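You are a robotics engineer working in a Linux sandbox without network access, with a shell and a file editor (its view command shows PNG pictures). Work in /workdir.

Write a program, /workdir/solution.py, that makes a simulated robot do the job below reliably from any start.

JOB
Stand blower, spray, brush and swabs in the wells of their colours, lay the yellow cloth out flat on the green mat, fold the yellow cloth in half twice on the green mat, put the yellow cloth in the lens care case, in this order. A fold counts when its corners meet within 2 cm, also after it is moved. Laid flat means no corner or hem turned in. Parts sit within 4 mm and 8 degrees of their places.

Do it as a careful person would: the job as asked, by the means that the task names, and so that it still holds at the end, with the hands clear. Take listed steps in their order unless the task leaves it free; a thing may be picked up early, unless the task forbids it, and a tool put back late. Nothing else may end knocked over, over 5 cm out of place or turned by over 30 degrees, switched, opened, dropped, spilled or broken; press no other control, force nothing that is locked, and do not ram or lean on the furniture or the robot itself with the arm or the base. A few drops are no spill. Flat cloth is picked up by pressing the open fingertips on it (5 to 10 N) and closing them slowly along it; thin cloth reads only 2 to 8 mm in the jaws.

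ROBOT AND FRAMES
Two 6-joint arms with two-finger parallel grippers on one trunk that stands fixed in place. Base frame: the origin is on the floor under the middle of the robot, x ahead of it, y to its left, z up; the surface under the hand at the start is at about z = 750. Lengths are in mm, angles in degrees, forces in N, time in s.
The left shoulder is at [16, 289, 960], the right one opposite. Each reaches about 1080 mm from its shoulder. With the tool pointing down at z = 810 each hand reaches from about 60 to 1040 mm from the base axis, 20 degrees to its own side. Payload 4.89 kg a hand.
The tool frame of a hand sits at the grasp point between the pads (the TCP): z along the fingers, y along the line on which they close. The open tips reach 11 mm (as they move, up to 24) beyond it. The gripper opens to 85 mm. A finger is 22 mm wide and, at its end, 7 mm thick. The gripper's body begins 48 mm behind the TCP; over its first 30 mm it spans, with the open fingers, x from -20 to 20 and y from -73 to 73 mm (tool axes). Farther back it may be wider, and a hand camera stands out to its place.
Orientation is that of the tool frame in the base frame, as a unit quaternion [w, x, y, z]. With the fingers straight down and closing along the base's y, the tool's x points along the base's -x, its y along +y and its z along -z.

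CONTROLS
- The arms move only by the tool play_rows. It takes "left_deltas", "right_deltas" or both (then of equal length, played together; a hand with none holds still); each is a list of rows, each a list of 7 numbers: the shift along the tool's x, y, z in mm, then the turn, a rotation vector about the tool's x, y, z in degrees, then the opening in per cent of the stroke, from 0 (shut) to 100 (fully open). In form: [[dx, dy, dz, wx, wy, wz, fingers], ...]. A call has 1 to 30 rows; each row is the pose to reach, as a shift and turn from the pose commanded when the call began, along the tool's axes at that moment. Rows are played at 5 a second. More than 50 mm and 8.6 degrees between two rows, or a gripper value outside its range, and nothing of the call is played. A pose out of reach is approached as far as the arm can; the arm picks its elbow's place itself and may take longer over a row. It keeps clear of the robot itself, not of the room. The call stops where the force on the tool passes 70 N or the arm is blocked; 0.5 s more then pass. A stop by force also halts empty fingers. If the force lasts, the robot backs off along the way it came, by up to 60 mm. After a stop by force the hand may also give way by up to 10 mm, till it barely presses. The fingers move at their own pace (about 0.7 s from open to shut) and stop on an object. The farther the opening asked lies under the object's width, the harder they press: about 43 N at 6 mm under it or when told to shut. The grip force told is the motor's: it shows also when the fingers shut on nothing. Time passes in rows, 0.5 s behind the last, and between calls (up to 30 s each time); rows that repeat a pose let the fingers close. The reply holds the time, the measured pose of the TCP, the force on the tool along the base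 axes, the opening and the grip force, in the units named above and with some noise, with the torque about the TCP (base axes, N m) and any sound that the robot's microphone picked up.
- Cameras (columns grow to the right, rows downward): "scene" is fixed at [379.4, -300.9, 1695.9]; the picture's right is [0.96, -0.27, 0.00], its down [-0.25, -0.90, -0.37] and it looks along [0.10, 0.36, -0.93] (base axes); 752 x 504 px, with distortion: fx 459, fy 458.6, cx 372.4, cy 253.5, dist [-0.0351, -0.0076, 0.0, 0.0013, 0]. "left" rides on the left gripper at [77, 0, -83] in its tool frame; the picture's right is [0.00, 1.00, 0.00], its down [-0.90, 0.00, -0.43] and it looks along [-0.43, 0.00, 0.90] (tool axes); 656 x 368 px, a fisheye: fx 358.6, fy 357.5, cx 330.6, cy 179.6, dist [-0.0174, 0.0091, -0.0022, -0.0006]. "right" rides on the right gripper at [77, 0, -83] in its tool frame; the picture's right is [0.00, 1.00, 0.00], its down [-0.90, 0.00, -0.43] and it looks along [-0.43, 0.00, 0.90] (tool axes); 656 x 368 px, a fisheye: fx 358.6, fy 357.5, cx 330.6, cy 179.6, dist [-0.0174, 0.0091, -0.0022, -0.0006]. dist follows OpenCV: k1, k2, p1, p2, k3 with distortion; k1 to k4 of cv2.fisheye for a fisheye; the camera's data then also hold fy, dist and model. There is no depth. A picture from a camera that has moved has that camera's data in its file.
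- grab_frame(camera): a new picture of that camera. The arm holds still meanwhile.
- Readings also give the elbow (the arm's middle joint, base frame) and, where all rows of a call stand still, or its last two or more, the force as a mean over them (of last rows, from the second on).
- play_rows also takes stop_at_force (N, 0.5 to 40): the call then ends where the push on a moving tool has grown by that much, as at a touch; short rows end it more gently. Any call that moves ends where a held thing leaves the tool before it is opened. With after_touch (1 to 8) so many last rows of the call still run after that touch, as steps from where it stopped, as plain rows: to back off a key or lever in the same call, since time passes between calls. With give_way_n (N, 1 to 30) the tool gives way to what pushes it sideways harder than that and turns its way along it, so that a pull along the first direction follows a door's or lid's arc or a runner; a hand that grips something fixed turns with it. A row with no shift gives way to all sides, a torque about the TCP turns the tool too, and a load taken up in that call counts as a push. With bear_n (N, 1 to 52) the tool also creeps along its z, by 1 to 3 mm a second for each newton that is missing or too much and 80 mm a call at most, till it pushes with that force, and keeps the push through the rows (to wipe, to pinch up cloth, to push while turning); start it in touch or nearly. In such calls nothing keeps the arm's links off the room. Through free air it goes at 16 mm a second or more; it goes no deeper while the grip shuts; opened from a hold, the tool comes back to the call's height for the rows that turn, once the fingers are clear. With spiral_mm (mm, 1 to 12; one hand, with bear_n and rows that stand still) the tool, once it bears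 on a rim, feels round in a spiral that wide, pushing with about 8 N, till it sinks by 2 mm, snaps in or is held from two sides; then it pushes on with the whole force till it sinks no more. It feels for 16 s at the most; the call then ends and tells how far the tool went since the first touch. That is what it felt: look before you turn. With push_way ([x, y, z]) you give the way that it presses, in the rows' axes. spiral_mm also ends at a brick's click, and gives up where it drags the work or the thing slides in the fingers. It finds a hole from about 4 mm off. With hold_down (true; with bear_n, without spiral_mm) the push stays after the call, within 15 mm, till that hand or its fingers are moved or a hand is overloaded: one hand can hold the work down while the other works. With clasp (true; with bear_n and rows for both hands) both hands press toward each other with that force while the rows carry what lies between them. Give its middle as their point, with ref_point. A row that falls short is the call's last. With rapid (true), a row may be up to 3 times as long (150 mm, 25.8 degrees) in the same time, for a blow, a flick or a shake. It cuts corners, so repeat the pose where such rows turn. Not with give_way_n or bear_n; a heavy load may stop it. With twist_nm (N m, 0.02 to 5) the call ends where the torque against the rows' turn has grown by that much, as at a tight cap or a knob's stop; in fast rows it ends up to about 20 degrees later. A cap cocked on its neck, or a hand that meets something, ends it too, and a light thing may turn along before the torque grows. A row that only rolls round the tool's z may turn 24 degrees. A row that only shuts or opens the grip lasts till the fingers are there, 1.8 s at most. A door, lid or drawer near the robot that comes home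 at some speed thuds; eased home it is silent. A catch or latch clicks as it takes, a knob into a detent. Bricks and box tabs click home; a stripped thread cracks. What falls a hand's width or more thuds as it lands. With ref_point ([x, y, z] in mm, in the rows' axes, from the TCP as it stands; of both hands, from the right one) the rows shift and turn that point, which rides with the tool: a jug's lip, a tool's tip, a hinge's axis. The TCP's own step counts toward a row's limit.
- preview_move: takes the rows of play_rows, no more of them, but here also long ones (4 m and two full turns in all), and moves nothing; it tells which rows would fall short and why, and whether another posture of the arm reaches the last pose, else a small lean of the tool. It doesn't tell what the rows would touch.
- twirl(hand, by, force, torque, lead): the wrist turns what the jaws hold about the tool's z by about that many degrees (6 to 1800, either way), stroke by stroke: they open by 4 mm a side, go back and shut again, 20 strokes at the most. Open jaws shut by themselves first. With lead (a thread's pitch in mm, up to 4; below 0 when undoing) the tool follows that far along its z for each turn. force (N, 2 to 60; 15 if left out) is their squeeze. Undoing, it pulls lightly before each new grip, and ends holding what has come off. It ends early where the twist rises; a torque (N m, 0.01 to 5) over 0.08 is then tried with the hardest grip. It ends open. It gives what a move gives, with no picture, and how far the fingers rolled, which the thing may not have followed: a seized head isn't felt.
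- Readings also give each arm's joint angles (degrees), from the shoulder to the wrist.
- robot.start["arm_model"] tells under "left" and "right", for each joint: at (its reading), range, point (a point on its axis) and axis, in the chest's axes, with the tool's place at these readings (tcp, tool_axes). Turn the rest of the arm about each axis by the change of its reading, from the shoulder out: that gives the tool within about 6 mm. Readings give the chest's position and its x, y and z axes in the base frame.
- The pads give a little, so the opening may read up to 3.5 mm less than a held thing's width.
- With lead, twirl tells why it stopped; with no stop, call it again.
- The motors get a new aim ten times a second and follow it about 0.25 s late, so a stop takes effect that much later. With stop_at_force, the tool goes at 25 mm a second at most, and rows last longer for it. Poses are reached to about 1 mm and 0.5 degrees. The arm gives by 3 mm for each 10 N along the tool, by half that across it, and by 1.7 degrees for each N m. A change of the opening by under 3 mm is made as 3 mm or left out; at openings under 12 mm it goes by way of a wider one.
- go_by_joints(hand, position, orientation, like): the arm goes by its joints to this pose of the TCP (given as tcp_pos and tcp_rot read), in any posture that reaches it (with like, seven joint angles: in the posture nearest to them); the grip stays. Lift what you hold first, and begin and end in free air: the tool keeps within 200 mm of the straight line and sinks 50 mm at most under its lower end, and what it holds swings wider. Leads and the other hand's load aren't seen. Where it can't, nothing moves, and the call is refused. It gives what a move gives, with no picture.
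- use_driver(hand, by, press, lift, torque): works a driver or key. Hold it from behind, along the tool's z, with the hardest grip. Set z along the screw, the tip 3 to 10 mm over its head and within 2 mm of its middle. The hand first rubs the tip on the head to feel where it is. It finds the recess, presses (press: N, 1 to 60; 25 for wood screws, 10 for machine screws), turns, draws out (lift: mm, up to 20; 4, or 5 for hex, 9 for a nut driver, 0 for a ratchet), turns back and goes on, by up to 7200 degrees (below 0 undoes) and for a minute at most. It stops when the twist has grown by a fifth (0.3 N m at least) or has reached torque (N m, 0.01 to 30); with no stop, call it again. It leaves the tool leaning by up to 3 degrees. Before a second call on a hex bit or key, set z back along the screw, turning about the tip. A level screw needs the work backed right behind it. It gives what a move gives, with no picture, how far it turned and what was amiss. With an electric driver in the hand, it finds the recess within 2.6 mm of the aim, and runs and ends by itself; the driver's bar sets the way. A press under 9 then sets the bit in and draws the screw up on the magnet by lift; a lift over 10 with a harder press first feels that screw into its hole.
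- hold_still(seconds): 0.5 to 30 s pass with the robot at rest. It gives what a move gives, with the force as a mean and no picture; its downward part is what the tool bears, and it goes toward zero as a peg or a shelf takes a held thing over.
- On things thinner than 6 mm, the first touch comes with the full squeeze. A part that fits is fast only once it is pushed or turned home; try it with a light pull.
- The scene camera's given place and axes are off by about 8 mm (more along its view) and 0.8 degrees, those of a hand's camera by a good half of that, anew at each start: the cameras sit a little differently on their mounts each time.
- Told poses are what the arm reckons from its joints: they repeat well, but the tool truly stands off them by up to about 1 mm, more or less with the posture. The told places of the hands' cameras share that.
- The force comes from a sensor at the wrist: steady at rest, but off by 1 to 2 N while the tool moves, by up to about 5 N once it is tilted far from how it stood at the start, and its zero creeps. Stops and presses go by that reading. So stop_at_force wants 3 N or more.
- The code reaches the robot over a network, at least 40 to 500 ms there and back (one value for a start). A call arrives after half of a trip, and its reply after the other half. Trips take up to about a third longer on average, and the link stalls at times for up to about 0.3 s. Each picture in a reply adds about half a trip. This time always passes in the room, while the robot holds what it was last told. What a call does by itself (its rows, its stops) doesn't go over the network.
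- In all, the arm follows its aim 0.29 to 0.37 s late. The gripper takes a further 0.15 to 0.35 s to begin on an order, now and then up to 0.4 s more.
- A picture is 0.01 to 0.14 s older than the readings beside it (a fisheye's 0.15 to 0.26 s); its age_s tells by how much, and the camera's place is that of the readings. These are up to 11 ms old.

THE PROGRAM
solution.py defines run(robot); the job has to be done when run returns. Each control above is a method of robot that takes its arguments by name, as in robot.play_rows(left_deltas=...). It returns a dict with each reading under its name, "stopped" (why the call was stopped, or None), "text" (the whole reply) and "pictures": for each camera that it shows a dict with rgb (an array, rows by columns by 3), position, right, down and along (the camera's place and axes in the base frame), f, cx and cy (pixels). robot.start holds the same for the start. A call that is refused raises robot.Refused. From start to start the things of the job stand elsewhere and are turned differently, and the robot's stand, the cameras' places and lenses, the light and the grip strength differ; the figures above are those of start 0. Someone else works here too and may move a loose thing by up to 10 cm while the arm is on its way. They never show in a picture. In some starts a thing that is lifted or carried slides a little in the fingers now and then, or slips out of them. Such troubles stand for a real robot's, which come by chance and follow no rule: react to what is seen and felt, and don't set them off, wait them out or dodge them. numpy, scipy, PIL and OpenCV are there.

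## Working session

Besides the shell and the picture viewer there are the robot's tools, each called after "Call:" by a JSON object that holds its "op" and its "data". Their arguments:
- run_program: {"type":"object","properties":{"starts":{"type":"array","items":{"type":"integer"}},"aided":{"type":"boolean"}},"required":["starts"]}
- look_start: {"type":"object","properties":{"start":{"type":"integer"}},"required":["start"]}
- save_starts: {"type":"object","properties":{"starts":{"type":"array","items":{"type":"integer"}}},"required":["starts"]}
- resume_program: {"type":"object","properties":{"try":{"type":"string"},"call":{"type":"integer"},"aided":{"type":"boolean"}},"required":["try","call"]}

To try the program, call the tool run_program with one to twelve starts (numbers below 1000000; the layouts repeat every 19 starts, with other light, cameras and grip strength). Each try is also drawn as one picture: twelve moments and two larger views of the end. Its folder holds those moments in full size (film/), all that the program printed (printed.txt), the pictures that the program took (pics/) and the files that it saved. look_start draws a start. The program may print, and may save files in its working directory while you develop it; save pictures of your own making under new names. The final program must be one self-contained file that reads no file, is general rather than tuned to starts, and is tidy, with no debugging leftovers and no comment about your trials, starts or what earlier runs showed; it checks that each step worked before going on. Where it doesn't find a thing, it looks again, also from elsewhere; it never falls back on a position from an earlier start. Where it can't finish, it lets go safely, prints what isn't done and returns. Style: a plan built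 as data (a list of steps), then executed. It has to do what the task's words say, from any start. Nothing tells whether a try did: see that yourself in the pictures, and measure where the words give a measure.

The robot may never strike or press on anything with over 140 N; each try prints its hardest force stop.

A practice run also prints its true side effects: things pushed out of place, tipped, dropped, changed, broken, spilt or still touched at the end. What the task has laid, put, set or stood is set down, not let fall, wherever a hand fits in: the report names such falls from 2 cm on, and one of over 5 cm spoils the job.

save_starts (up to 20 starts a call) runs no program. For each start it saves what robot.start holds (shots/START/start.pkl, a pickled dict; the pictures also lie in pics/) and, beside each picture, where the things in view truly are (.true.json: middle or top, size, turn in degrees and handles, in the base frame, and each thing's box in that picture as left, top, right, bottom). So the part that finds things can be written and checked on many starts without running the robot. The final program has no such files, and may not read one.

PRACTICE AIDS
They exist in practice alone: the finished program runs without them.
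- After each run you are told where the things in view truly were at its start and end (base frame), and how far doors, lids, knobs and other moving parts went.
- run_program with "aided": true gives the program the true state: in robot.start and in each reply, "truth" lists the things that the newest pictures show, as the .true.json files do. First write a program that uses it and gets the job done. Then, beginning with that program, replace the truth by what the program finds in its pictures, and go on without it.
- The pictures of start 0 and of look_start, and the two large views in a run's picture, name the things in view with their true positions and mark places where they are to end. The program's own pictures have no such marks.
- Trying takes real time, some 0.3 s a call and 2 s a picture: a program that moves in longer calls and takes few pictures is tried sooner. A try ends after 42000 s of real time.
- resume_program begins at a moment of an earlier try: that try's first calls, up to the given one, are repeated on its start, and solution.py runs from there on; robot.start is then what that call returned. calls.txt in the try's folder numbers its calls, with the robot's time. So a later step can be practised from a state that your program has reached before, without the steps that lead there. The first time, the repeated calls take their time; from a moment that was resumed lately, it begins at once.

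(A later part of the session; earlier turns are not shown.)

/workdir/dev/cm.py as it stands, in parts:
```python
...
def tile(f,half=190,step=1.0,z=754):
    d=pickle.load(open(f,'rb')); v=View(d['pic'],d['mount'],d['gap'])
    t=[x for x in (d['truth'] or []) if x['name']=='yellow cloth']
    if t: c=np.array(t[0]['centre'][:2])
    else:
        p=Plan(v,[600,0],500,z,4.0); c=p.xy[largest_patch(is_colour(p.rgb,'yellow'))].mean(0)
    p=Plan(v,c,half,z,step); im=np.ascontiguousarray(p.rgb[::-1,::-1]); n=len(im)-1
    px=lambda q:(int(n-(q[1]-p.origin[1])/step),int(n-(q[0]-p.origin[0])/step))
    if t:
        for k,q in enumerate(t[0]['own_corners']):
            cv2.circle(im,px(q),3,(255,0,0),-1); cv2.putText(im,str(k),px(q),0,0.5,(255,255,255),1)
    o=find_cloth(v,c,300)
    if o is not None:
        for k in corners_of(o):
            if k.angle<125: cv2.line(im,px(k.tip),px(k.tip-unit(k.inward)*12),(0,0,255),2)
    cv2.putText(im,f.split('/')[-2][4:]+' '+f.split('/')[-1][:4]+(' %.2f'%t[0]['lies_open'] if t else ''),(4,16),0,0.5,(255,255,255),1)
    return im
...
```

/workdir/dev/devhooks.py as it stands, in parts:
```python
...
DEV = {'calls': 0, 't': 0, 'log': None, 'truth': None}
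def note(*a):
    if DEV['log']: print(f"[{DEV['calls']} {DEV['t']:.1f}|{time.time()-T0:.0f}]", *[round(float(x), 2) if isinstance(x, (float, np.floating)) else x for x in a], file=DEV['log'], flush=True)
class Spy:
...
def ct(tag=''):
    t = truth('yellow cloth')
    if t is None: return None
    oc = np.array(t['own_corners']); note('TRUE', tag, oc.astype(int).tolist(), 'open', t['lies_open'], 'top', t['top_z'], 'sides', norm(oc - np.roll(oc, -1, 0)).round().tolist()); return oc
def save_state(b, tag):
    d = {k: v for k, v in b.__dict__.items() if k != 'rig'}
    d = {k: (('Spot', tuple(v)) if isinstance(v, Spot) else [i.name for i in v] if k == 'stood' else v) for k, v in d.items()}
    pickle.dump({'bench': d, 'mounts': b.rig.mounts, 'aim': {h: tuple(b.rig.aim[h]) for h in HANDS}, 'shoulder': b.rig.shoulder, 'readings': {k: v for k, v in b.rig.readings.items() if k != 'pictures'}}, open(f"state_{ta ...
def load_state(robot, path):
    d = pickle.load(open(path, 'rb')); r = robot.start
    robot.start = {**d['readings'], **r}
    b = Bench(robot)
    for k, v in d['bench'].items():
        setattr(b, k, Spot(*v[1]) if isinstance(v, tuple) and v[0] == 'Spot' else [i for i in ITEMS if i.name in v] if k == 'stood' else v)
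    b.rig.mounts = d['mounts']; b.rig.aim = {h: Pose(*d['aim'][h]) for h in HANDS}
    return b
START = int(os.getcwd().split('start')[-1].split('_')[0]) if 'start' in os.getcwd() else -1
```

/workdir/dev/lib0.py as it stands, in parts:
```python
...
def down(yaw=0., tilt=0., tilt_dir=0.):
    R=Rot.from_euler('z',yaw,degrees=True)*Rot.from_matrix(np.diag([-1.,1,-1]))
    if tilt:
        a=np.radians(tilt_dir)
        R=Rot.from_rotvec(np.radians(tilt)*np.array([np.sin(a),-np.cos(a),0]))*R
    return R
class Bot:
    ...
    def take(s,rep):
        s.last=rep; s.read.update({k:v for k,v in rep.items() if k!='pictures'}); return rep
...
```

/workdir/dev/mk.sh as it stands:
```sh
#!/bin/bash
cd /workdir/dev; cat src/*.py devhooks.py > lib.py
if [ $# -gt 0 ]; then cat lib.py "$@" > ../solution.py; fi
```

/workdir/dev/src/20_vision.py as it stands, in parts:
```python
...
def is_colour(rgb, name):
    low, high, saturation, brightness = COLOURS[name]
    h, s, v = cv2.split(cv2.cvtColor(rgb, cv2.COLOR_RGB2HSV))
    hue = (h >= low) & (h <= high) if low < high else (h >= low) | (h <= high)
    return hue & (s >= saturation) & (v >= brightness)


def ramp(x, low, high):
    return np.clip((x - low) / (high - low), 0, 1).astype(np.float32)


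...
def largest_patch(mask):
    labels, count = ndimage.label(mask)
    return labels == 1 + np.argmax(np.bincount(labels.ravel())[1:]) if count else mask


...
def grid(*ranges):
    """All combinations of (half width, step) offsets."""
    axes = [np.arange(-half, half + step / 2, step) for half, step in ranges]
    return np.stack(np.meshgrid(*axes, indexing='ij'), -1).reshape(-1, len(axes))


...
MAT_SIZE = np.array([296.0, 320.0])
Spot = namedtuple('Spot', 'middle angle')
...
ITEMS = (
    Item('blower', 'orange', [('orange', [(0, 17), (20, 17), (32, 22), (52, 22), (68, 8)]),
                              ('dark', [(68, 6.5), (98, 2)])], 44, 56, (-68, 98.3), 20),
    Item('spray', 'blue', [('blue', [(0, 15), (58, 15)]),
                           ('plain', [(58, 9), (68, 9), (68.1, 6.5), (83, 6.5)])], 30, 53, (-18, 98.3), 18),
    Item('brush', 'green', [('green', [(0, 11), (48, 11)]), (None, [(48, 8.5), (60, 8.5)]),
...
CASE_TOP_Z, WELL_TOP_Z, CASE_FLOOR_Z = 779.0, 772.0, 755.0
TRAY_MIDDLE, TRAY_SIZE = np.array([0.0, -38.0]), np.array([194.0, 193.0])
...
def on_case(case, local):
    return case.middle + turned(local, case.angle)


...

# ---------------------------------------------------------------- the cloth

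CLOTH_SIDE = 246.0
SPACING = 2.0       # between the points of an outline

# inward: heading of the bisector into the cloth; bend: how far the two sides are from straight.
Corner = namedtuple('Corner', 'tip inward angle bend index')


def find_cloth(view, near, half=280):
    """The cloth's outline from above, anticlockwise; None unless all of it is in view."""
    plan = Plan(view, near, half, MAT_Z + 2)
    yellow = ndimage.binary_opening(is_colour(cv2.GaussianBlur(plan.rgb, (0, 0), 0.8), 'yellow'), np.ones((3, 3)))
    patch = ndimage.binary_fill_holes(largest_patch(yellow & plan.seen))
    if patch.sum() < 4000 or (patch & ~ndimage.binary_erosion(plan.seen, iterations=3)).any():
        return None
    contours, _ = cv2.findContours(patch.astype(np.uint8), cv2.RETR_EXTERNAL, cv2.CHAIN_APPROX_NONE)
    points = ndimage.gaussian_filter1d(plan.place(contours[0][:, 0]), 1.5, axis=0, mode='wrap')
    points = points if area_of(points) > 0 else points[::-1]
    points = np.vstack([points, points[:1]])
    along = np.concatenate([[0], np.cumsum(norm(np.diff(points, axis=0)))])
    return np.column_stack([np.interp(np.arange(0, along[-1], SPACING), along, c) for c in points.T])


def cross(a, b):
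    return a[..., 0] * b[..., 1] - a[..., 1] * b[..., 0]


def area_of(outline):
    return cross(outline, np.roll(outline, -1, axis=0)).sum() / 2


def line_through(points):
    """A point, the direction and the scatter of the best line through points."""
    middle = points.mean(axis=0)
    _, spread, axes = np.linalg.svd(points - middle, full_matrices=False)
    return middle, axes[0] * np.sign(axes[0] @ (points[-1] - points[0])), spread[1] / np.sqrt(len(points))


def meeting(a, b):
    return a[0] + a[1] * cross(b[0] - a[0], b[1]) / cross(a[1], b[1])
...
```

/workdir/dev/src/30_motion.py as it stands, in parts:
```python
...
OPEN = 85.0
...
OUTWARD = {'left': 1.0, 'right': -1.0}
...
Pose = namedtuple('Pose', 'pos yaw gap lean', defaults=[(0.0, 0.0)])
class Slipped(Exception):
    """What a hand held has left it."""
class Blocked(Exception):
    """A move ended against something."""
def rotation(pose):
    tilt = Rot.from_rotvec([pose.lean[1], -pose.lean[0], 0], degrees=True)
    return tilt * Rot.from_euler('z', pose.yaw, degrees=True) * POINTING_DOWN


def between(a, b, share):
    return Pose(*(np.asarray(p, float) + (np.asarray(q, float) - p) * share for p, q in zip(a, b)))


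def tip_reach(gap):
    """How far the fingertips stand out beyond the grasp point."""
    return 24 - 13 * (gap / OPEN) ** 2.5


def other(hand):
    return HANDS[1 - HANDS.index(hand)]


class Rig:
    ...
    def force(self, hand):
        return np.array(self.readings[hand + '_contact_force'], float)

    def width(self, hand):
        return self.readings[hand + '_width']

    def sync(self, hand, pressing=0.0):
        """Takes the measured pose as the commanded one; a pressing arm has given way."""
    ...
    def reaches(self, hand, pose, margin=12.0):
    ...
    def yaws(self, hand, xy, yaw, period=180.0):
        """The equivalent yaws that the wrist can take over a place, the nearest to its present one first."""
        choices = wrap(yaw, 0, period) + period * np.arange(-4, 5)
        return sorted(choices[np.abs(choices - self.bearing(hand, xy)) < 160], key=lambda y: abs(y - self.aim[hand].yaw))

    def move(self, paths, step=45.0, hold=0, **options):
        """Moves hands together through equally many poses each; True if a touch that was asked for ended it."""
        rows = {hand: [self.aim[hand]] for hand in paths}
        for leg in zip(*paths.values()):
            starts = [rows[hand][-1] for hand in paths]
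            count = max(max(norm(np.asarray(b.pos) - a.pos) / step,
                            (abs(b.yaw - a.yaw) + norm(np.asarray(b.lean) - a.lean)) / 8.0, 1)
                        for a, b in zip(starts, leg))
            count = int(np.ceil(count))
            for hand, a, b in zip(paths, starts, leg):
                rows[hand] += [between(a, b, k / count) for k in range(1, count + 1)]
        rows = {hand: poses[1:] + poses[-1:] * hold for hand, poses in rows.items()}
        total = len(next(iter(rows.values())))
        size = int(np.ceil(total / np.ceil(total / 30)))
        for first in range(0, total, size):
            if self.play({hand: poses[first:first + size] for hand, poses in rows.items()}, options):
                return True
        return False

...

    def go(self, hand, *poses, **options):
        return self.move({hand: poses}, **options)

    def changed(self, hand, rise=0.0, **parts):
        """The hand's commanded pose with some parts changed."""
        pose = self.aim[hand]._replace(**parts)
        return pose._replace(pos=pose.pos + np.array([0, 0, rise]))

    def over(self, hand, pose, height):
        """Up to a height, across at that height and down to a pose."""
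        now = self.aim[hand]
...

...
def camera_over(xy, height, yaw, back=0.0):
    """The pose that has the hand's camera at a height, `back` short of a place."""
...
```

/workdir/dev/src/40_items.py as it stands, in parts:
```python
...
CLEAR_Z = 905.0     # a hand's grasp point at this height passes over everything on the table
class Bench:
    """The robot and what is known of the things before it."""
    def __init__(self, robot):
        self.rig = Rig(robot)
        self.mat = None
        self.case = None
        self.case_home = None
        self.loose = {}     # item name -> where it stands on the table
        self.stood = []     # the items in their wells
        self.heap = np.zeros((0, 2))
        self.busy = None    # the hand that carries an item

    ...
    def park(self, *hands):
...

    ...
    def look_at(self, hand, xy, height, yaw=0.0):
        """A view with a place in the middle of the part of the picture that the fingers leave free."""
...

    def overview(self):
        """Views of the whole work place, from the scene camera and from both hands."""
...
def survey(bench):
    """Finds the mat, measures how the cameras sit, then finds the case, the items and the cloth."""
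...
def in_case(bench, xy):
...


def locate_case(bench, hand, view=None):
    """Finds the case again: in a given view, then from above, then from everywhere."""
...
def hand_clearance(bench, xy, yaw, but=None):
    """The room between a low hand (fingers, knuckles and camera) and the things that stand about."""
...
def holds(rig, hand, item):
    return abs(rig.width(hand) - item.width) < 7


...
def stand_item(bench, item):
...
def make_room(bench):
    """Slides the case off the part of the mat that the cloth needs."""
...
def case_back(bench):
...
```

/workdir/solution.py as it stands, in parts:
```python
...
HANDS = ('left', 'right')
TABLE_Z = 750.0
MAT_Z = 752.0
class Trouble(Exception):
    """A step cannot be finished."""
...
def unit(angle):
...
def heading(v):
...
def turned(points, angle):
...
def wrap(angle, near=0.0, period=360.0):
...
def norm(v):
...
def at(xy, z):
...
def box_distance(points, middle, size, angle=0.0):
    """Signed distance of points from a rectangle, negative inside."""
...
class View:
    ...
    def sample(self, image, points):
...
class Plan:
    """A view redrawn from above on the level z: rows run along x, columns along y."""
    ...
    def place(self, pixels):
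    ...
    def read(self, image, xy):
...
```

View /tmp/m.jpg

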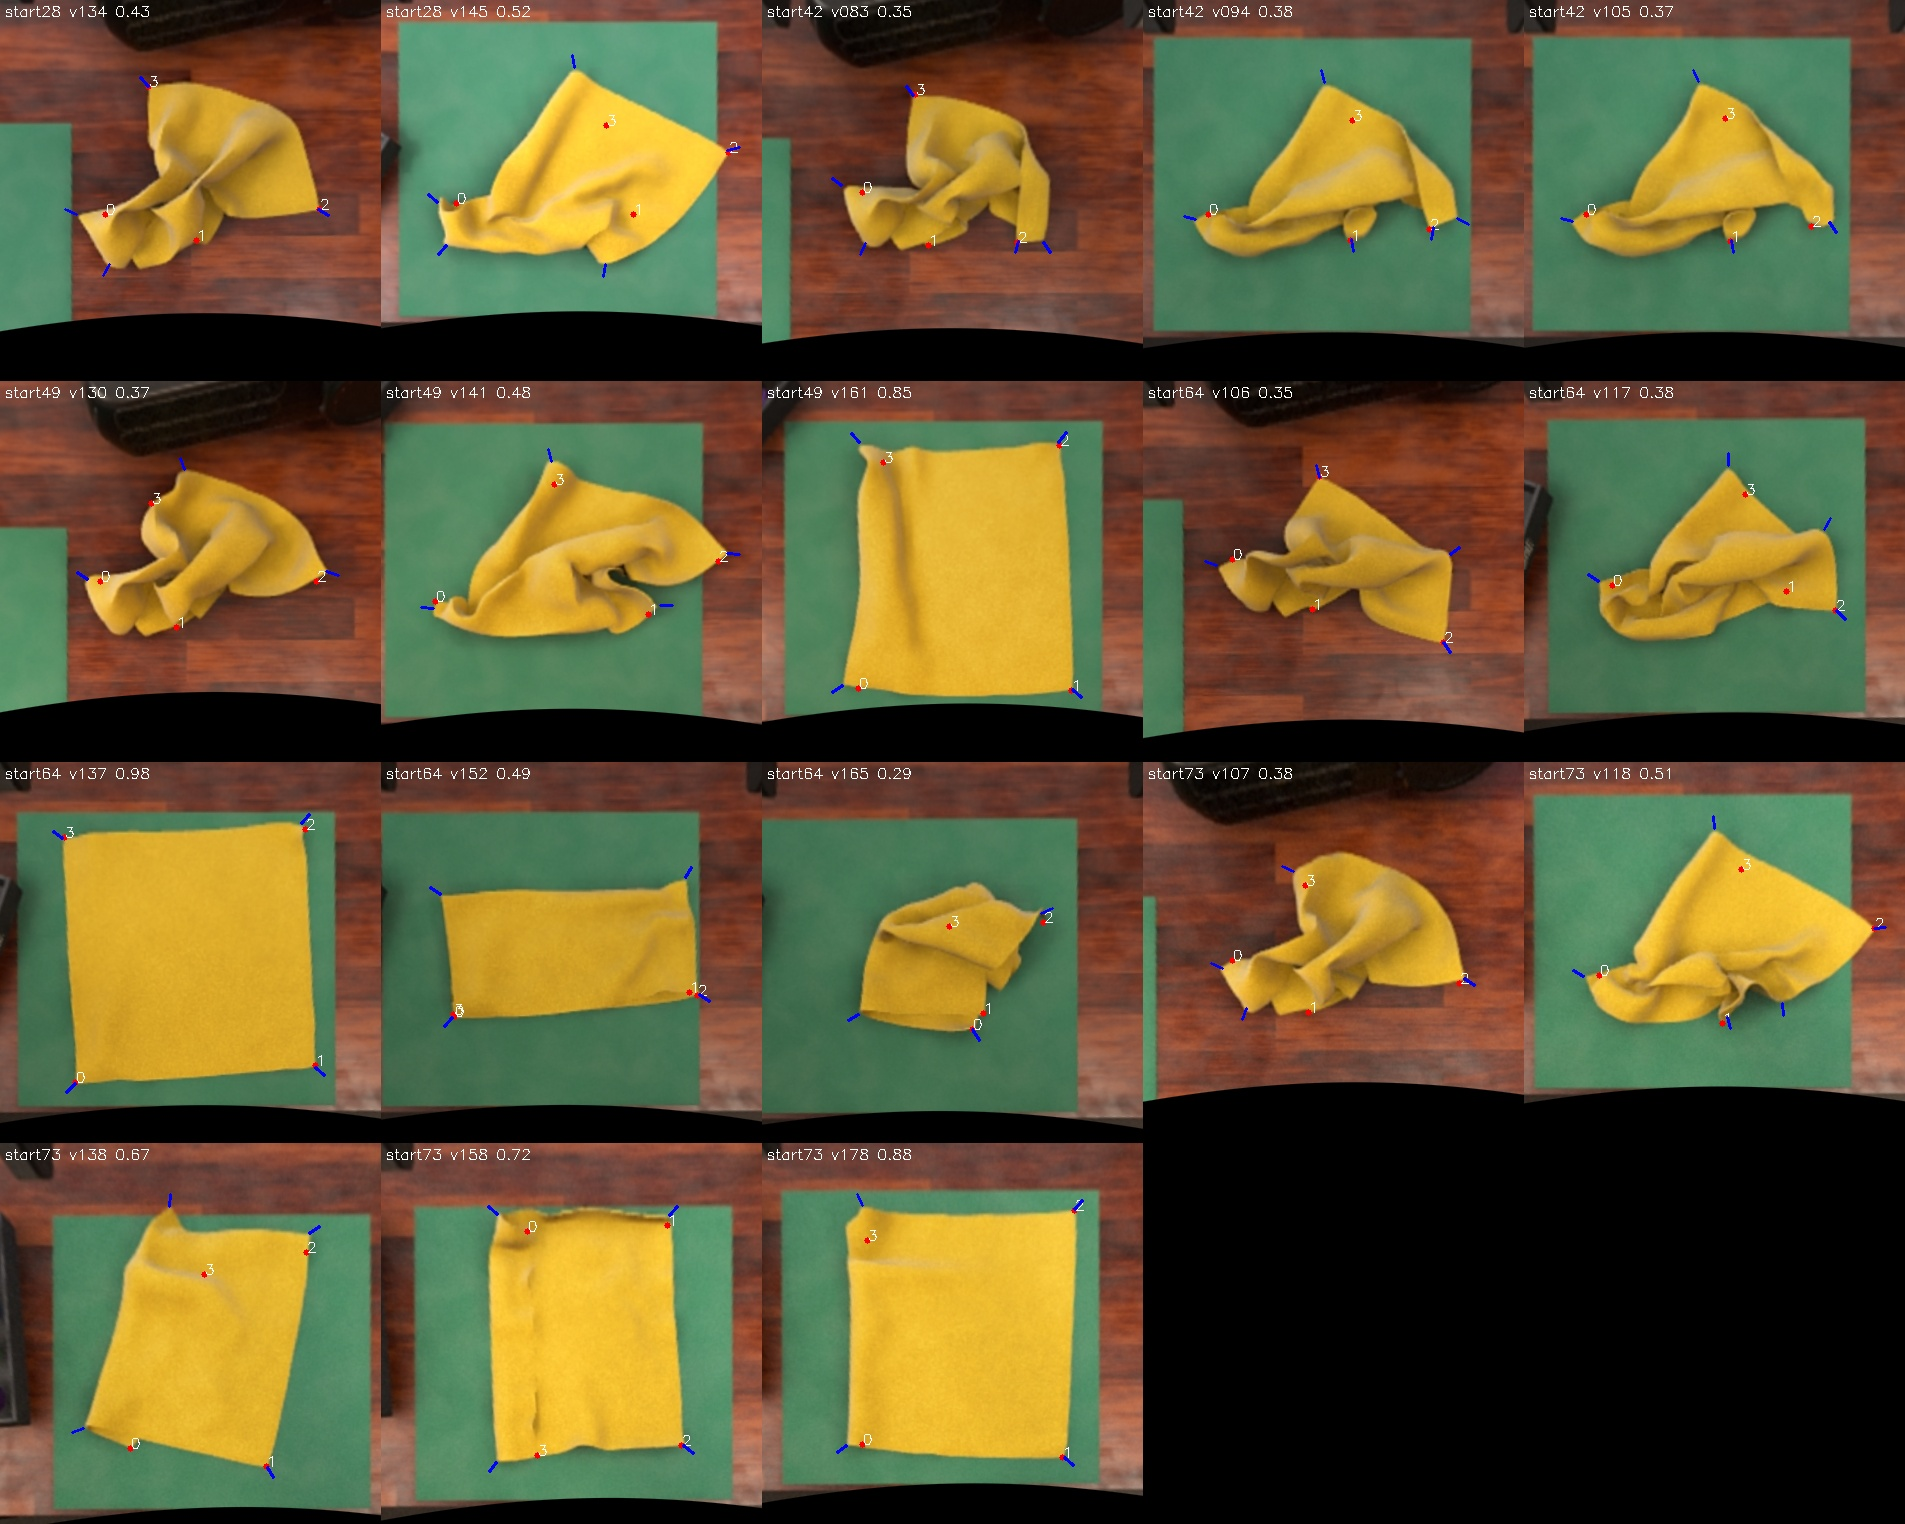

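```bash
cd /workdir; python3 - <<'EOF'
p='dev/src/20_vision.py'; s=open(p).read()
i=s.index('# ---------------------------------------------------------------- the cloth')
s=s[:i]+'''# ---------------------------------------------------------------- the cloth

CLOTH_SIDE = 246.0
SPACING = 2.0       # between the points of an outline

# inward: heading of the bisector into the cloth; rise: how far two views of it differ, nil where it lies flat.
Corner = namedtuple('Corner', 'tip inward angle rise index')
# outline: anticlockwise from above; middle, size, angle: the smallest rectangle round it.
Cloth = namedtuple('Cloth', 'outline corners area middle size angle')


def cross(a, b):
    return a[..., 0] * b[..., 1] - a[..., 1] * b[..., 0]


def area_of(outline):
    return cross(outline, np.roll(outline, -1, axis=0)).sum() / 2


def line_through(points):
    """A point and the direction of the best line through points."""
    middle = points.mean(axis=0)
    way = np.linalg.svd(points - middle, full_matrices=False)[2][0]
    return middle, way * np.sign(way @ (points[-1] - points[0]))


def meeting(a, b):
    return a[0] + a[1] * cross(b[0] - a[0], b[1]) / cross(a[1], b[1])


def yellow_patch(plan):
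    yellow = ndimage.binary_opening(is_colour(cv2.GaussianBlur(plan.rgb, (0, 0), 0.8), 'yellow'), np.ones((3, 3)))
    return ndimage.binary_fill_holes(largest_patch(yellow & plan.seen))


def outline_of(plan, patch):
    contours, _ = cv2.findContours(patch.astype(np.uint8), cv2.RETR_EXTERNAL, cv2.CHAIN_APPROX_NONE)
    points = ndimage.gaussian_filter1d(plan.place(contours[0][:, 0]), 1.5, axis=0, mode='wrap')
    points = points if area_of(points) > 0 else points[::-1]
    points = np.vstack([points, points[:1]])
    along = np.concatenate([[0], np.cumsum(norm(np.diff(points, axis=0)))])
    return np.column_stack([np.interp(np.arange(0, along[-1], SPACING), along, c) for c in points.T])


def corners_of(outline, rises):
    """The pointed places of an outline."""
    before, after = outline - np.roll(outline, 9, axis=0), np.roll(outline, -9, axis=0) - outline
    turns = np.degrees(np.arctan2(cross(before, after), (before * after).sum(axis=1)))
    rises = ndimage.uniform_filter1d(rises, 31, mode='wrap')
    corners = []
    for index in np.flatnonzero((turns > 35) & (turns == ndimage.maximum_filter1d(turns, 15, mode='wrap'))):
        one, two = (line_through(outline.take(index + way * np.arange(2, 17), axis=0, mode='wrap')) for way in (1, -1))
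        angle = wrap(heading(two[1]) - heading(one[1]), 180)
        if 20 < angle < 150:
            tip = meeting(one, two)
            tip = tip if norm(tip - outline[index]) < 5 else outline[index]
            corners.append(Corner(tip, heading(one[1]) + angle / 2, angle, rises[index], index))
    return corners


def find_cloth(views, near, level=MAT_Z, whole=True, half=300):
    """The cloth as far as the views agree on it; with `whole`, None unless each shows all of it."""
    plans = [Plan(view, near, half, level + 2) for view in views]
    patches = [yellow_patch(plan) for plan in plans]
    if whole and any((patch & ~ndimage.binary_erosion(plan.seen, iterations=3)).any() for plan, patch in zip(plans, patches)):
        return None
    common = largest_patch(np.all(patches, axis=0))
    if common.sum() < 3000:
        return None
    outline = outline_of(plans[0], common)
    rises = plans[0].read(ndimage.distance_transform_edt(np.any(patches, axis=0)), outline) - 1
    middle, size, angle = cv2.minAreaRect(outline.astype(np.float32))
    size = size[::-1] if abs(wrap(angle, 0, 180)) > 45 else size
    return Cloth(outline, corners_of(outline, rises), common.sum(), np.array(middle), np.array(size), wrap(angle, 0, 90))


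def corner_near(cloth, xy, within):
    corners = [c for c in (cloth.corners if cloth else []) if norm(c.tip - xy) < within]
    return min(corners, key=lambda c: norm(c.tip - xy), default=None)


def is_flat(cloth):
    """Four square corners, a full side apart: no corner or hem is turned in."""
    tips = np.array([c.tip for c in cloth.corners if abs(c.angle - 90) < 16]).reshape(-1, 2)
    sides = norm(tips - np.roll(tips, 1, axis=0))
    return len(tips) == 4 and np.abs(sides - CLOTH_SIDE).max() < 11 and cloth.area > 0.94 * CLOTH_SIDE ** 2
'''
open(p,'w').write(s)

p='dev/src/30_motion.py'; s=open(p).read()
old=s[s.index("        total = len(next(iter(rows.values())))"):s.index("    def go(self, hand")]
new='''        while left := len(next(iter(rows.values()))):
            size = int(np.ceil(left / np.ceil(left / 30)))
            played = self.play({hand: poses[:size] for hand, poses in rows.items()}, options)
            if not played:
                return True
            rows = {hand: poses[played:] for hand, poses in rows.items()}
        return False

    def play(self, rows, options):
        """Plays one call and tells how many of its rows are done; none after a touch that was asked for."""
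        deltas = {}
        for hand, poses in rows.items():
            start, back = self.aim[hand].pos, rotation(self.aim[hand]).inv()
            deltas[hand + '_deltas'] = [
                [*back.apply(pose.pos - start).tolist(), *(back * rotation(pose)).as_rotvec(degrees=True).tolist(),
                 float(np.clip(pose.gap / OPEN * 100, 0, 100))] for pose in poses]
        reply = self.robot.play_rows(**deltas, **options)
        self.readings.update(reply)
        stopped = reply['stopped']
        for hand, poses in rows.items():
            self.aim[hand] = poses[-1]
            if stopped or 'bear_n' in options or norm(self.pos(hand) - poses[-1].pos) > 8:
                self.sync(hand, 0.0 if stopped else options.get('bear_n', 0.0))
        note('move', stopped, options, *[(hand, self.pos(hand), self.force(hand), self.width(hand)) for hand in rows])
        misses = sum(norm([pose.pos - self.pos(hand) for pose in poses]) for hand, poses in rows.items())
        if not stopped:
            return len(misses)
        if 'left the tool' in stopped:
            if all(self.pinches(hand) for hand in rows):    # only a fold of cloth has settled in the jaws
                return int(misses.argmin()) + 1
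            raise Slipped(stopped)
        if 'stop_at_force' in options or 'spiral_mm' in options:
            return 0
        raise Blocked(stopped)

    def pinches(self, hand):
        """Whether jaws that are told to shut have something thin between them."""
        return self.aim[hand].gap == 0 and self.width(hand) > 0.3

'''
s=s.replace(old,new); open(p,'w').write(s)

p='dev/src/40_items.py'; s=open(p).read()
s=s.replace("return abs(rig.width(hand) - item.width) < 7","return -4.5 < rig.width(hand) - item.width < 7")
s=s.replace("        self.busy = None    # the hand that carries an item","        self.cloth = None\n        self.busy = None    # the hand that carries an item")
open(p,'w').write(s)
EOF
cat > dev/src/50_cloth.py <<'EOF'


# ---------------------------------------------------------------- handling cloth

class Spoiled(Exception):
    """The cloth is out of shape and has to be laid out anew."""


def cloth_home(bench):
    return bench.on_mat(0, -8)


def search_cloth(bench):
    """Roughly where the cloth is, from views of the whole work place."""
    plans = [Plan(view, bench.mat.middle, 650, TABLE_Z + 10, 5.0) for view in bench.overview()]
    patch = largest_patch(np.any([is_colour(p.rgb, 'yellow') & p.seen for p in plans], axis=0))
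    if patch.sum() < 120:
        raise Trouble('the yellow cloth is not in sight')
    return plans[0].xy[patch].mean(axis=0)


def see_cloth(bench, near):
    """The cloth from above: with both hands' cameras where both arms reach, else with the nearer one."""
    rig = bench.rig
    for attempt, height in enumerate((1200, 1320, 1250, 1350)):
        near = search_cloth(bench) if attempt == 2 else near
        poses = {hand: camera_over(near + [0, OUTWARD[hand] * 130], height, 0.0, 0.3 * (height - TABLE_Z)) for hand in HANDS}
        if all(rig.reaches(hand, pose) for hand, pose in poses.items()) and norm(near - bench.mat.middle) < 170:
            rig.move({hand: rig.over(hand, pose, CLEAR_Z) for hand, pose in poses.items()}, hold=2)
            views = [rig.view(hand) for hand in HANDS]
        else:
            hand = HANDS[int(near[1] < 0)]
            bench.park(other(hand))
            views = [bench.look_at(hand, near, height)]
        level = CASE_FLOOR_Z if in_case(bench, near) else MAT_Z
        cloth = find_cloth(views, near, level)
        if cloth:
            bench.cloth = cloth
            note_cloth(cloth)
            return cloth
        part = find_cloth(views[:1], near, level, whole=False)
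        near = part.middle if part else near
    raise Trouble('the yellow cloth cannot be seen as a whole')


def touch_down(rig, grips, force, level=MAT_Z):
    """Presses open fingertips on the cloth."""
    def above(rise):
        return {hand: grip._replace(pos=at(grip.pos, level + tip_reach(grip.gap) + rise)) for hand, grip in grips.items()}

    height = min(CLEAR_Z, *(rig.aim[hand].pos[2] for hand in grips))
    rig.move({hand: rig.over(hand, pose, height) for hand, pose in above(45).items()})
    rig.move({hand: [pose] for hand, pose in above(7).items()}, step=20, hold=1)
    rig.move({hand: [rig.aim[hand]] for hand in grips}, hold=5, bear_n=force)


def shut_on_cloth(rig, hands, force):
    """Shuts the pressing fingers slowly and lifts them a little; True if each hand has cloth."""
    try:
        rig.move({hand: [rig.changed(hand, gap=rig.aim[hand].gap * k / 4) for k in (3, 2, 1, 0)] for hand in hands},
                 bear_n=force)
        rig.move({hand: [rig.changed(hand, 14)] for hand in hands}, hold=2)
    except Slipped:
        return False
    note('PINCH', [rig.width(hand) for hand in hands])
    return all(rig.pinches(hand) for hand in hands)


def pinch(rig, grips, level=MAT_Z):
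    touch_down(rig, grips, 7, level)
    if shut_on_cloth(rig, grips, 7):
        return True
    release(rig, grips, 40, level)
    return False


def release(rig, hands, gap, level=MAT_Z):
    """Lets cloth go with the fingertips just over it, and rises."""
    rig.move({hand: [rig.changed(hand, pos=at(rig.aim[hand].pos, level + 27))] for hand in hands}, step=15)
    rig.move({hand: [rig.changed(hand, gap=gap)] for hand in hands}, hold=2)
    rig.move({hand: [rig.changed(hand, 25), rig.changed(hand, 70)] for hand in hands}, step=25)


def give_up_hold(bench):
    """After a slip or a stop: lays on the mat what a hand still holds, and clears the hands."""
    rig = bench.rig
    holders = [hand for hand in HANDS if rig.pinches(hand)]
    for hand in HANDS:
        if hand not in holders[:1]:
            rig.go(hand, rig.changed(hand, gap=40.0), hold=1)
            bench.park(hand)
    for hand in holders[:1]:
        try:
            rig.go(hand, *rig.over(hand, rig.changed(hand, pos=at(bench.on_mat(60, 0), 830), lean=(0.0, 0.0)), 1000), step=30)
        except Slipped:
            pass
        release(rig, [hand], 40)


def together(*stations):
    """Paths for each hand from a row of poses for all of them."""
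    return {hand: [station[hand] for station in stations] for hand in stations[0]}


# ---------------------------------------------------------------- laying the cloth flat

def free_grip(bench, xy, gap, *later):
    """A hand and a pose to pinch at a place, from which it also reaches some later places."""
    rig = bench.rig
    options = [(hand, Pose(at(xy, CLEAR_Z), yaw, gap)) for hand in HANDS for yaw in (0.0, 45.0, -45.0, 90.0, -90.0)]
    options = [(hand, pose) for hand, pose in options
               if all(rig.reaches(hand, pose._replace(pos=at(p, CLEAR_Z))) for p in (xy, *later))]
    if not options:
        raise Trouble('the yellow cloth is out of reach')
    return max(options, key=lambda o: min(hand_clearance(bench, xy, o[1].yaw), 30) - 0.01 * abs(o[1].yaw)
               + 0.001 * OUTWARD[o[0]] * xy[1])


def inside_point(cloth, way, depth=22):
    """The place well inside the outline that lies farthest along a direction."""
    contour = cloth.outline.astype(np.float32)
    places = cloth.middle + grid((180, 4), (180, 4))
    depths = np.array([cv2.pointPolygonTest(contour, place, True) for place in places.tolist()])
    places = places[depths >= min(depth, depths.max())]
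    return places[(places @ way).argmax()]


def tow(bench, cloth):
    """Draws the cloth by its leading end on to the middle of the mat."""
    rig = bench.rig
    shift = cloth_home(bench) - cloth.outline.mean(axis=0)
    xy = inside_point(cloth, shift)
    hand, grip = free_grip(bench, xy, 44.0, xy + shift)
    bench.park(other(hand))
    if not pinch(rig, {hand: grip}):
        return cloth.middle
    rig.go(hand, rig.changed(hand, pos=at(xy + shift * 0.1, 800)), rig.changed(hand, pos=at(xy + shift, 795)), step=20)
    release(rig, [hand], 50)
    return cloth_home(bench)


def hang_out(bench, cloth, choice):
    """Lifts the cloth by one place so that it falls open, and trails it on to the mat."""
    rig = bench.rig
    boxed = in_case(bench, cloth.middle)
    corners = sorted(cloth.corners, key=trueness, reverse=True)
    if boxed or not corners:
        xy = inside_point(cloth, bench.case.middle - cloth.middle, 45)
    else:
        corner = corners[choice % len(corners)]
        xy = corner.tip + unit(corner.inward) * 22
    start, end = bench.on_mat(-20, -170), bench.on_mat(-20, 110)
    hand, grip = free_grip(bench, xy, 36.0, start, end)
    bench.park(other(hand))
    if not pinch(rig, {hand: grip}, CASE_FLOOR_Z if boxed else MAT_Z):
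        return cloth.middle
    stations = [(xy, 1130), (start, 1130), (start, 1080), (end, 800)]
    rig.go(hand, *[rig.changed(hand, pos=at(*station)) for station in stations], step=25)
    release(rig, [hand], 42)
    return cloth_home(bench)


def trueness(corner):
    """How likely a pointed place is one of the cloth's own corners, not the end of a fold."""
    return np.exp(-((corner.angle - 85) / 45) ** 2) / (1 + max(corner.rise - 0.5, 0) / 3)


def hem_grips(bench, first, second, lay):
    """Grips on the two ends of a hem that will lead along the heading `lay`, and the turn that this takes."""
    outward = heading(second.tip - first.tip) - 90
    turn = wrap(lay - outward)
    ends = dict(zip(HANDS, (second, first) if unit(lay)[0] > 0 else (first, second)))
    grips = {}
    for hand, corner in ends.items():
        square = outward + (135 if corner is first else -135)
        skew = np.clip(wrap(corner.inward - square), -30, 30)
        depth = 21 if corner.angle > 65 else 30
        grips[hand] = Pose(at(corner.tip + unit(corner.inward) * depth, CLEAR_Z),
                           bench.mat.angle - 90 * OUTWARD[hand] - turn + skew, 34.0)
    apart = norm(grips['left'].pos - grips['right'].pos)
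    fits = abs(turn) < 115 and apart > 115 and all(bench.rig.reaches(hand, grip) for hand, grip in grips.items())
    return (grips, turn) if fits else None


def best_hem(bench, cloth, tried):
    """The grips, turn and laying direction for the two corners that most likely end one hem."""
    options = []
    for first, second in itertools.permutations(cloth.corners, 2):
        chord = second.tip - first.tip
        if norm(chord) > CLOTH_SIDE + 14:
            continue
        beyond = cloth.outline.take(first.index + np.arange((second.index - first.index) % len(cloth.outline)), axis=0, mode='wrap')
        skews = [wrap(first.inward - heading(chord) - 45), wrap(second.inward - heading(chord) - 135)]
        merit = (trueness(first) + trueness(second) + ramp(norm(chord), 150, 240) + ramp(norm(chord), 228, 240) / 2
                 - 4 * max(area_of(beyond), 0) / cloth.area - np.abs(skews).sum() / 120
                 - sum(norm(first.tip - a) + norm(second.tip - b) < 70 for a, b in tried))
        for way, cost in ((0, 0.0), (180, 0.25)):
            lay = bench.mat.angle + way
            if found := hem_grips(bench, first, second, lay):
                options.append((merit - cost - abs(found[1]) / 600, *found, lay, (first.tip, second.tip)))
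    note('hems', [(round(float(o[0]), 2), int(o[2]), int(o[3]), np.int32(o[4]).tolist()) for o in sorted(options, key=lambda o: -o[0])[:4]])
    return max(options, key=lambda option: option[0], default=None)


def spread(bench, grips, turn, lay):
    """Lifts the pinched hem, draws it taut and trails the cloth out over the mat."""
    rig = bench.rig
    home, way = cloth_home(bench), unit(lay)
    begin = {hand: rig.aim[hand] for hand in HANDS}
    middle, span = (begin['left'].pos + begin['right'].pos)[:2] / 2, norm(begin['left'].pos - begin['right'].pos)
    across = bench.mat.angle + 90

    def holding(xy, z, apart, share=1.0):
        side = unit(across - turn * (1 - share)) * apart / 2
        return {hand: Pose(at(xy + OUTWARD[hand] * side, z),
                           share * (across - 90 - 90 * OUTWARD[hand]) + (1 - share) * begin[hand].yaw, 0.0) for hand in HANDS}

    hanging, slack = home - way * 60, min(span, 185)
    rig.move(together(*[holding(middle + (hanging - middle) * k, 830 + 240 * k, span + (slack - span) * k, k)
                        for k in np.linspace(0, 1, 7)]), step=35, hold=2)
    rig.move(together(holding(hanging, 1070, 330)), step=4, stop_at_force=3)
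    span = norm(rig.pos('left') - rig.pos('right')) - 3
    note('TAUT', span, rig.width('left'), rig.width('right'))
    if not all(rig.pinches(hand) for hand in HANDS):
        raise Slipped('the yellow cloth')
    end = home + way * (CLOTH_SIDE / 2 - 15)
    if way[0] > 0:      # over the table's front edge, which combs the cloth out
        back = home - way * (MAT_SIZE[0] / 2 + 25)
        stations = [(hanging, 1070), (back, 1060), (back, 830), (back + way * 40, 800), (end - way * 30, 790)]
    else:
        back = home - way * 185
        while not all(rig.reaches(hand, pose) for hand, pose in holding(back, 1030, span).items()):
            back = back + way * 10
        stations = [(hanging, 1070), (back, 1030), (back + way * 15, 995), (back + way * 60, 975), (end - way * 45, 800)]
    rig.move(together(*[holding(xy, z, span) for xy, z in stations], holding(end, 783, span)), step=25)
    release(rig, HANDS, 40)


def lay_flat(bench):
    near = bench.cloth.middle if bench.cloth else bench.heap.mean(axis=0) if len(bench.heap) else search_cloth(bench)
    tried, stale, widest = [], 0, 0.0
    for attempt in range(ROUNDS):
        cloth = see_cloth(bench, near)
        on_mat = box_distance(cloth.outline, bench.mat.middle, MAT_SIZE, bench.mat.angle).max() < 4
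        if is_flat(cloth) and on_mat:
            return
        stale, widest = (0, cloth.area) if cloth.area > 1.04 * widest else (stale + 1, widest)
        near = cloth_home(bench)
        try:
            if in_case(bench, cloth.middle):
                near = hang_out(bench, cloth, attempt)
            elif norm(cloth.outline.mean(axis=0) - near) > 110:
                near = tow(bench, cloth)
            elif stale < 4 and (hem := best_hem(bench, cloth, tried)):
                _, grips, turn, lay, ends = hem
                tried = tried[-1:] + [ends]
                if pinch(bench.rig, grips):
                    spread(bench, grips, turn, lay)
            else:
                near, stale, widest = hang_out(bench, cloth, attempt), 0, 0.0
        except (Slipped, Blocked):
            give_up_hold(bench)
    raise Trouble('the yellow cloth does not lie flat')


# ---------------------------------------------------------------- folding

def box_corner(cloth, x, y):
    return cloth.middle + turned(cloth.size / 2 * [x, y], cloth.angle)


def lay_down(rig, hands, way, end, hang, level, gap):
    """Lowers hanging cloth so that it trails behind the hands, whose middle stops over `end`."""
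    begin = {hand: rig.aim[hand] for hand in hands}
    middle = np.mean([pose.pos[:2] for pose in begin.values()], axis=0)

    def holding(back, rise):
        return {hand: pose._replace(pos=at(pose.pos[:2] + end - way * back - middle, level + 24 + rise))
                for hand, pose in begin.items()}

    run = hang + (50 if level == MAT_Z else 12)
    height = begin[hands[0]].pos[2] - level - 24
    rig.move(together(holding(run, max(height, hang + 15)), holding(run, hang + 15)), step=25, hold=3)
    rig.move(together(holding(run - 10, hang - 6), holding(run - hang + 8, 22), holding(0, 9)), step=15)
    release(rig, hands, gap, level + (0 if level == MAT_Z else 3))


def fold_once(bench):
    """Lifts the cloth by the middles of its side hems, so that it hangs in half, and lays it down."""
    rig = bench.rig
    for _ in range(3):
        cloth = bench.cloth
        if not is_flat(cloth):
            raise Spoiled
        grips = {hand: Pose(at(box_corner(cloth, 0, OUTWARD[hand] * 0.87), CLEAR_Z), cloth.angle - 90 * OUTWARD[hand], 40.0)
                 for hand in HANDS}
        rig.move({hand: rig.over(hand, grip, CLEAR_Z) for hand, grip in grips.items()}, hold=2)
        for hand in HANDS:
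            close = find_cloth([rig.view(hand)], cloth.middle, whole=False, half=200)
            ends = [corner_near(close, box_corner(cloth, x, OUTWARD[hand]), 16) for x in (-1, 1)]
            if None in ends:
                break
            along = unit(cloth.angle)
            grips[hand] = grips[hand]._replace(
                pos=grips[hand].pos + at(along * (along @ ((ends[0].tip + ends[1].tip) / 2 - grips[hand].pos[:2])), 0))
        else:
            if pinch(rig, grips):
                break
        see_cloth(bench, cloth.middle)
    else:
        raise Spoiled
    middle = (rig.aim['left'].pos + rig.aim['right'].pos) / 2
    rig.move({hand: [rig.changed(hand, pos=at(rig.aim[hand].pos, 905))] for hand in HANDS}, step=25)
    lay_down(rig, HANDS, unit(cloth.angle), bench.on_mat(55, -4), 112, MAT_Z, 30)
    strip = see_cloth(bench, cloth_home(bench))
    if not is_strip(strip):
        raise Spoiled


def is_strip(cloth):
    return (np.abs(cloth.size - [CLOTH_SIDE / 2, CLOTH_SIDE]) < [14, 16]).all() and cloth.area > 0.86 * cloth.size.prod()


def is_packet(cloth):
    return (np.abs(cloth.size - CLOTH_SIDE / 2) < 24).all() and cloth.area > 0.8 * cloth.size.prod()


def edge_along(cloth, start, way):
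    """Where a line from a place inside the cloth crosses its outline."""
    offsets = cloth.outline - start
    ahead = offsets[(offsets @ way > 0) & (np.abs(cross(way, offsets)) < 9)] @ way
    return start + way * np.median(ahead) if len(ahead) else None


def scoop(rig, hand, edge, inward, yaw, gap, bite, tilt, slide, drift, force):
    """Takes all layers at an edge: one finger presses on them, the other sweeps in along the mat."""
    xy = edge + inward * (bite - gap / 2 - tip_reach(gap) * np.sin(np.radians(tilt[0])))
    touch_down(rig, {hand: Pose(at(xy, CLEAR_Z), yaw, gap, inward * tilt[0])}, force)
    begin = rig.aim[hand]
    slid = begin._replace(pos=begin.pos + at(inward * slide, 0))
    tilted = slid._replace(pos=slid.pos - at(inward * 0.4 * (tilt[1] - tilt[0]), 0), lean=begin.lean + inward * (tilt[1] - tilt[0]))
    rows = [between(begin, slid, k) for k in np.arange(1, slide // 3 + 1) / (slide // 3)] + [tilted] * 2 if slide else []
    rows += [tilted._replace(pos=tilted.pos + at(inward * drift * k / 4, 0), gap=gap - (gap - 16) * k / 4)
             for k in (1, 1, 2, 2, 3, 3, 4, 4)] if drift else []
    if rows:
        rig.go(hand, *rows, bear_n=force)
    spy(rig, hand)
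    try:
        rig.go(hand, *[rig.changed(hand, gap=g) for g in (27.0, 18.0, 9.0, 0.0) if g < rig.aim[hand].gap - 3], bear_n=force)
        pressed = rig.width(hand)
        rig.go(hand, rig.changed(hand, 12), hold=2)
    except Slipped:
        return False
    note('SCOOP', pressed, rig.width(hand))
    return rig.pinches(hand)


def fold_again(bench):
    """Takes both layers at the strip's right end and carries them over on to its left end."""
    rig, hand = bench.rig, 'right'
    for attempt in range(4):
        strip = bench.cloth
        if not is_strip(strip):
            raise Spoiled
        bench.park(other(hand))
        along, across = unit(strip.angle + 90), unit(strip.angle)
        corner = box_corner(strip, -1, -1)
        rig.go(hand, *rig.over(hand, Pose(at(corner + across * 47 + along * 10, 860), strip.angle, 36.0), 860), hold=2)
        close = find_cloth([rig.view(hand)], corner, whole=False, half=150)
        tip = corner_near(close, corner, 20)
        edge = tip and edge_along(close, tip.tip + across * 45 + along * 30, -along)
        if edge is not None:
            if scoop(rig, hand, edge, along, strip.angle, *scoop_variant(attempt)) and carry_over(bench, hand, strip, tip.tip):
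                if not is_packet(see_cloth(bench, box_corner(strip, 0, 0.5))):
                    raise Spoiled
                return
            release(rig, [hand], 44)
        see_cloth(bench, strip.middle)
    raise Spoiled


def carry_over(bench, hand, strip, tip):
    """Carries the held end over; where the lower layer has stayed behind, it is brought back instead."""
    rig = bench.rig
    along, across = unit(strip.angle + 90), unit(strip.angle)
    begin = rig.aim[hand]
    beside = across * (across @ (begin.pos[:2] - tip))

    def arch(target, angles):
        return [begin._replace(pos=at(begin.pos[:2] + (target - begin.pos[:2]) * (1 - np.cos(t)) / 2, 791 + 69 * np.sin(t)),
                               lean=-along * 30 * max(2 * t / np.pi - 1, 0)) for t in np.radians(angles)]

    goal = box_corner(strip, -1, 1)
    rig.go(hand, *arch(goal + beside, [20, 40, 60, 75]), step=15, hold=2)
    aim = rig.aim[hand]
    view = rig.view(hand)
    rig.aim[hand] = aim
    bared = tip + across * 16 + along * 12 + turned(grid((10, 2), (8, 2)), strip.angle)
    left_behind = view.sample(is_colour(view.rgb, 'yellow').astype(np.float32), np.column_stack([bared, np.full(len(bared), MAT_Z)]))
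    note('BEHIND', left_behind.mean()); ct('arch')
    if left_behind.mean() > 0.4:
        rig.go(hand, *arch(goal + beside, [60, 40, 20, 0]), rig.changed(hand, pos=begin.pos - at(along * 8, 6)), step=15)
        return False
    seen = corner_near(find_cloth([view], goal, whole=False, half=150), goal, 25)
    goal = seen.tip if seen else goal
    note('goal', goal, seen is not None)
    rig.go(hand, *arch(goal + beside - along * 3, [90, 110, 130, 150, 165, 180]), step=12, hold=2)
    spy(rig, hand); ct('down')
    rig.go(hand, rig.changed(hand, gap=32.0), hold=2)
    away = rig.changed(hand, pos=rig.aim[hand].pos + at(along * 18, 27))
    rig.go(hand, away, away._replace(pos=away.pos + [0, 0, 45], lean=(0.0, 0.0)), step=20)
    return True


# ---------------------------------------------------------------- packing

def tray_way(bench, hand, yaw, outward):
    """The heading along which the folded cloth is best trailed into the tray, and the hand's yaw for it."""
    tray = on_case(bench.case, TRAY_MIDDLE)
    options = []
    for way in bench.case.angle + np.arange(0, 360, 90):
        for turned_yaw in bench.rig.yaws(hand, tray, yaw + way - outward, 360):
            places = [tray + unit(way) * s for s in (-70, 40)]
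            if all(bench.rig.reaches(hand, Pose(at(xy, 1000), turned_yaw, 0.0)) for xy in places):
                room = min(hand_clearance(bench, xy, turned_yaw) for xy in places)
                options.append((min(room, 25) - 0.05 * abs(turned_yaw - yaw), way, turned_yaw))
    if not options:
        raise Trouble('the lens care case is out of reach')
    return max(options)[1:]


def pack(bench):
    """Takes the folded cloth by its last fold, all layers at once, and trails it into the tray."""
    rig, hand = bench.rig, 'left'
    bench.park(other(hand))
    locate_case(bench, hand)
    for _ in range(3):
        packet = bench.cloth
        if not is_packet(packet):
            raise Spoiled
        inward = unit(packet.angle + 90)
        expected = box_corner(packet, 0, -1)
        rig.go(hand, *rig.over(hand, Pose(at(expected + inward * 10, CLEAR_Z), packet.angle, 36.0), CLEAR_Z), hold=2)
        close = find_cloth([rig.view(hand)], expected, whole=False, half=150)
        edge = close and edge_along(close, expected + inward * 30, -inward)
        if edge is not None and norm(edge - expected) < 10 and corner_near(close, box_corner(packet, -1, -1), 15):
            if scoop(rig, hand, edge, inward, packet.angle, *pack_variant()):
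                break
            release(rig, [hand], 44)
        see_cloth(bench, packet.middle)
        bench.park(other(hand))
    else:
        raise Spoiled
    way, yaw = tray_way(bench, hand, rig.aim[hand].yaw, packet.angle - 90)
    tray = on_case(bench.case, TRAY_MIDDLE)
    lifted = rig.changed(hand, pos=at(edge + inward * 70, 900), lean=(0.0, 0.0))
    rig.go(hand, lifted, lifted._replace(pos=at(lifted.pos, 1000)), lifted._replace(pos=at(tray, 1000), yaw=yaw), step=25, hold=2)
    case = locate_case(bench, hand, rig.view(hand))
    ct('hang')
    lay_down(rig, [hand], unit(way), on_case(case, TRAY_MIDDLE) + unit(way) * 38, 98, CASE_FLOOR_Z, 30)
    if not is_packed(bench):
        raise Spoiled


def is_packed(bench):
    bench.park('right')
    tray = on_case(bench.case, TRAY_MIDDLE)
    view = bench.look_at('left', tray, 1080)
    case = locate_case(bench, 'left', view)
    bench.cloth = packet = find_cloth([view], tray, CASE_FLOOR_Z) or see_cloth(bench, tray)
    note_cloth(packet)
    return is_packet(packet) and box_distance(packet.outline, on_case(case, TRAY_MIDDLE), TRAY_SIZE, case.angle).max() < 0
EOF
cat >> dev/devhooks.py <<'EOF'
ROUNDS = 8
def note_cloth(c):
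    oc = ct('seen')
    note('outline', 'area', c.area / CLOTH_SIDE**2, c.middle, c.size, c.angle, [(k.tip.astype(int).tolist(), int(k.angle), round(float(k.rise), 1), -1 if oc is None else int(norm(oc[:, :2] - k.tip).min())) for k in c.corners])
def spy(rig, h):
    aim = rig.aim[h]; rig.view(h); rig.aim[h] = aim
VAR = (START // 19) % 4
def scoop_variant(attempt):
    v = (VAR + attempt) % 4; note('SV', v)
    return [(36., 28, (3, 3), 14, 0, 8), (44., 37, (3, 3), 18, 0, 7), (36., 34, (0, 4), 14, 8, 8), (44., 38, (3, 3), 6, 14, 7)][v]
def pack_variant():
    return (36., 28, (4, 4), 0, [10, 16][VAR % 2], 4)
EOF
cat > dev/e12.py <<'EOF'
def run(robot):
    b = Bench(Spy(robot)); rig = b.rig
    try:
        survey(b); save_state(b, 'survey')
        for it in ITEMS:
            try: stand_item(b, it); note('DONE', it.name)
            except Trouble as e: note('FAILED', e); print(e); b.loose.pop(it.name, None)
        make_room(b); save_state(b, 'room')
        for cycle in range(2):
            try:
                for f in (lay_flat, fold_once, fold_again, pack):
                    f(b); note('DONE', f.__name__); save_state(b, f.__name__ + str(cycle))
                break
            except Spoiled: note('SPOILED', f.__name__); print('spoiled', f.__name__)
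            except (Slipped, Blocked) as e: note('SPOILED', f.__name__, e); print('slip', f.__name__); give_up_hold(b)
            if f is pack or DEV['t'] > 480: break
        case_back(b); b.park(*HANDS)
    except Exception: note(traceback.format_exc()); print('exception')
EOF
python3 - <<'EOF'
p='/workdir/dev/devhooks.py'; s=open(p).read()
s=s.replace("""d = {k: (('Spot', tuple(v)) if isinstance(v, Spot) else""","""d = {k: (('Spot', tuple(v)) if isinstance(v, Spot) else ('Cloth', tuple(v._replace(corners=[tuple(c) for c in v.corners]))) if isinstance(v, Cloth) else""")
s=s.replace("""setattr(b, k, Spot(*v[1]) if isinstance(v, tuple) and v[0] == 'Spot' else""","""setattr(b, k, Spot(*v[1]) if isinstance(v, tuple) and v[0] == 'Spot' else Cloth(*v[1])._replace(corners=[Corner(*c) for c in v[1][1]]) if isinstance(v, tuple) and v[0] == 'Cloth' else""")
open(p,'w').write(s)
p='/workdir/dev/cm.py'; s=open(p).read()
s=s.replace("o=find_cloth(v,c,300)","o=find_cloth([v],c)").replace("for k in corners_of(o):","for k in o.corners:")
open(p,'w').write(s)
EOF
dev/mk.sh e12.py; python3 -c "import ast;ast.parse(open('/workdir/solution.py').read())"; cat runs/007_start64/printed.txt | head -5; grep -m3 TRUE runs/007_start64/log.txt
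```

```text
[106 223.2|899] TRUE heap [[630, -200, 751], [580, -280, 751], [547, -411, 751], [713, -287, 755]] open 0.35 top 810.0 sides [94.0, 135.0, 207.0, 120.0]
[117 244.4|1117] TRUE dragged [[523, 104, 764], [517, -70, 753], [498, -119, 753], [614, -29, 753]] open 0.38 top 795.0 sides [174.0, 53.0, 147.0, 162.0]
[128 269.1|1339] TRUE r0hang [[493, 99, 837], [468, -117, 827], [475, -114, 1041], [508, 100, 1052]] open 0.1 top 1058.0 sides [218.0, 214.0, 217.0, 216.0]
```

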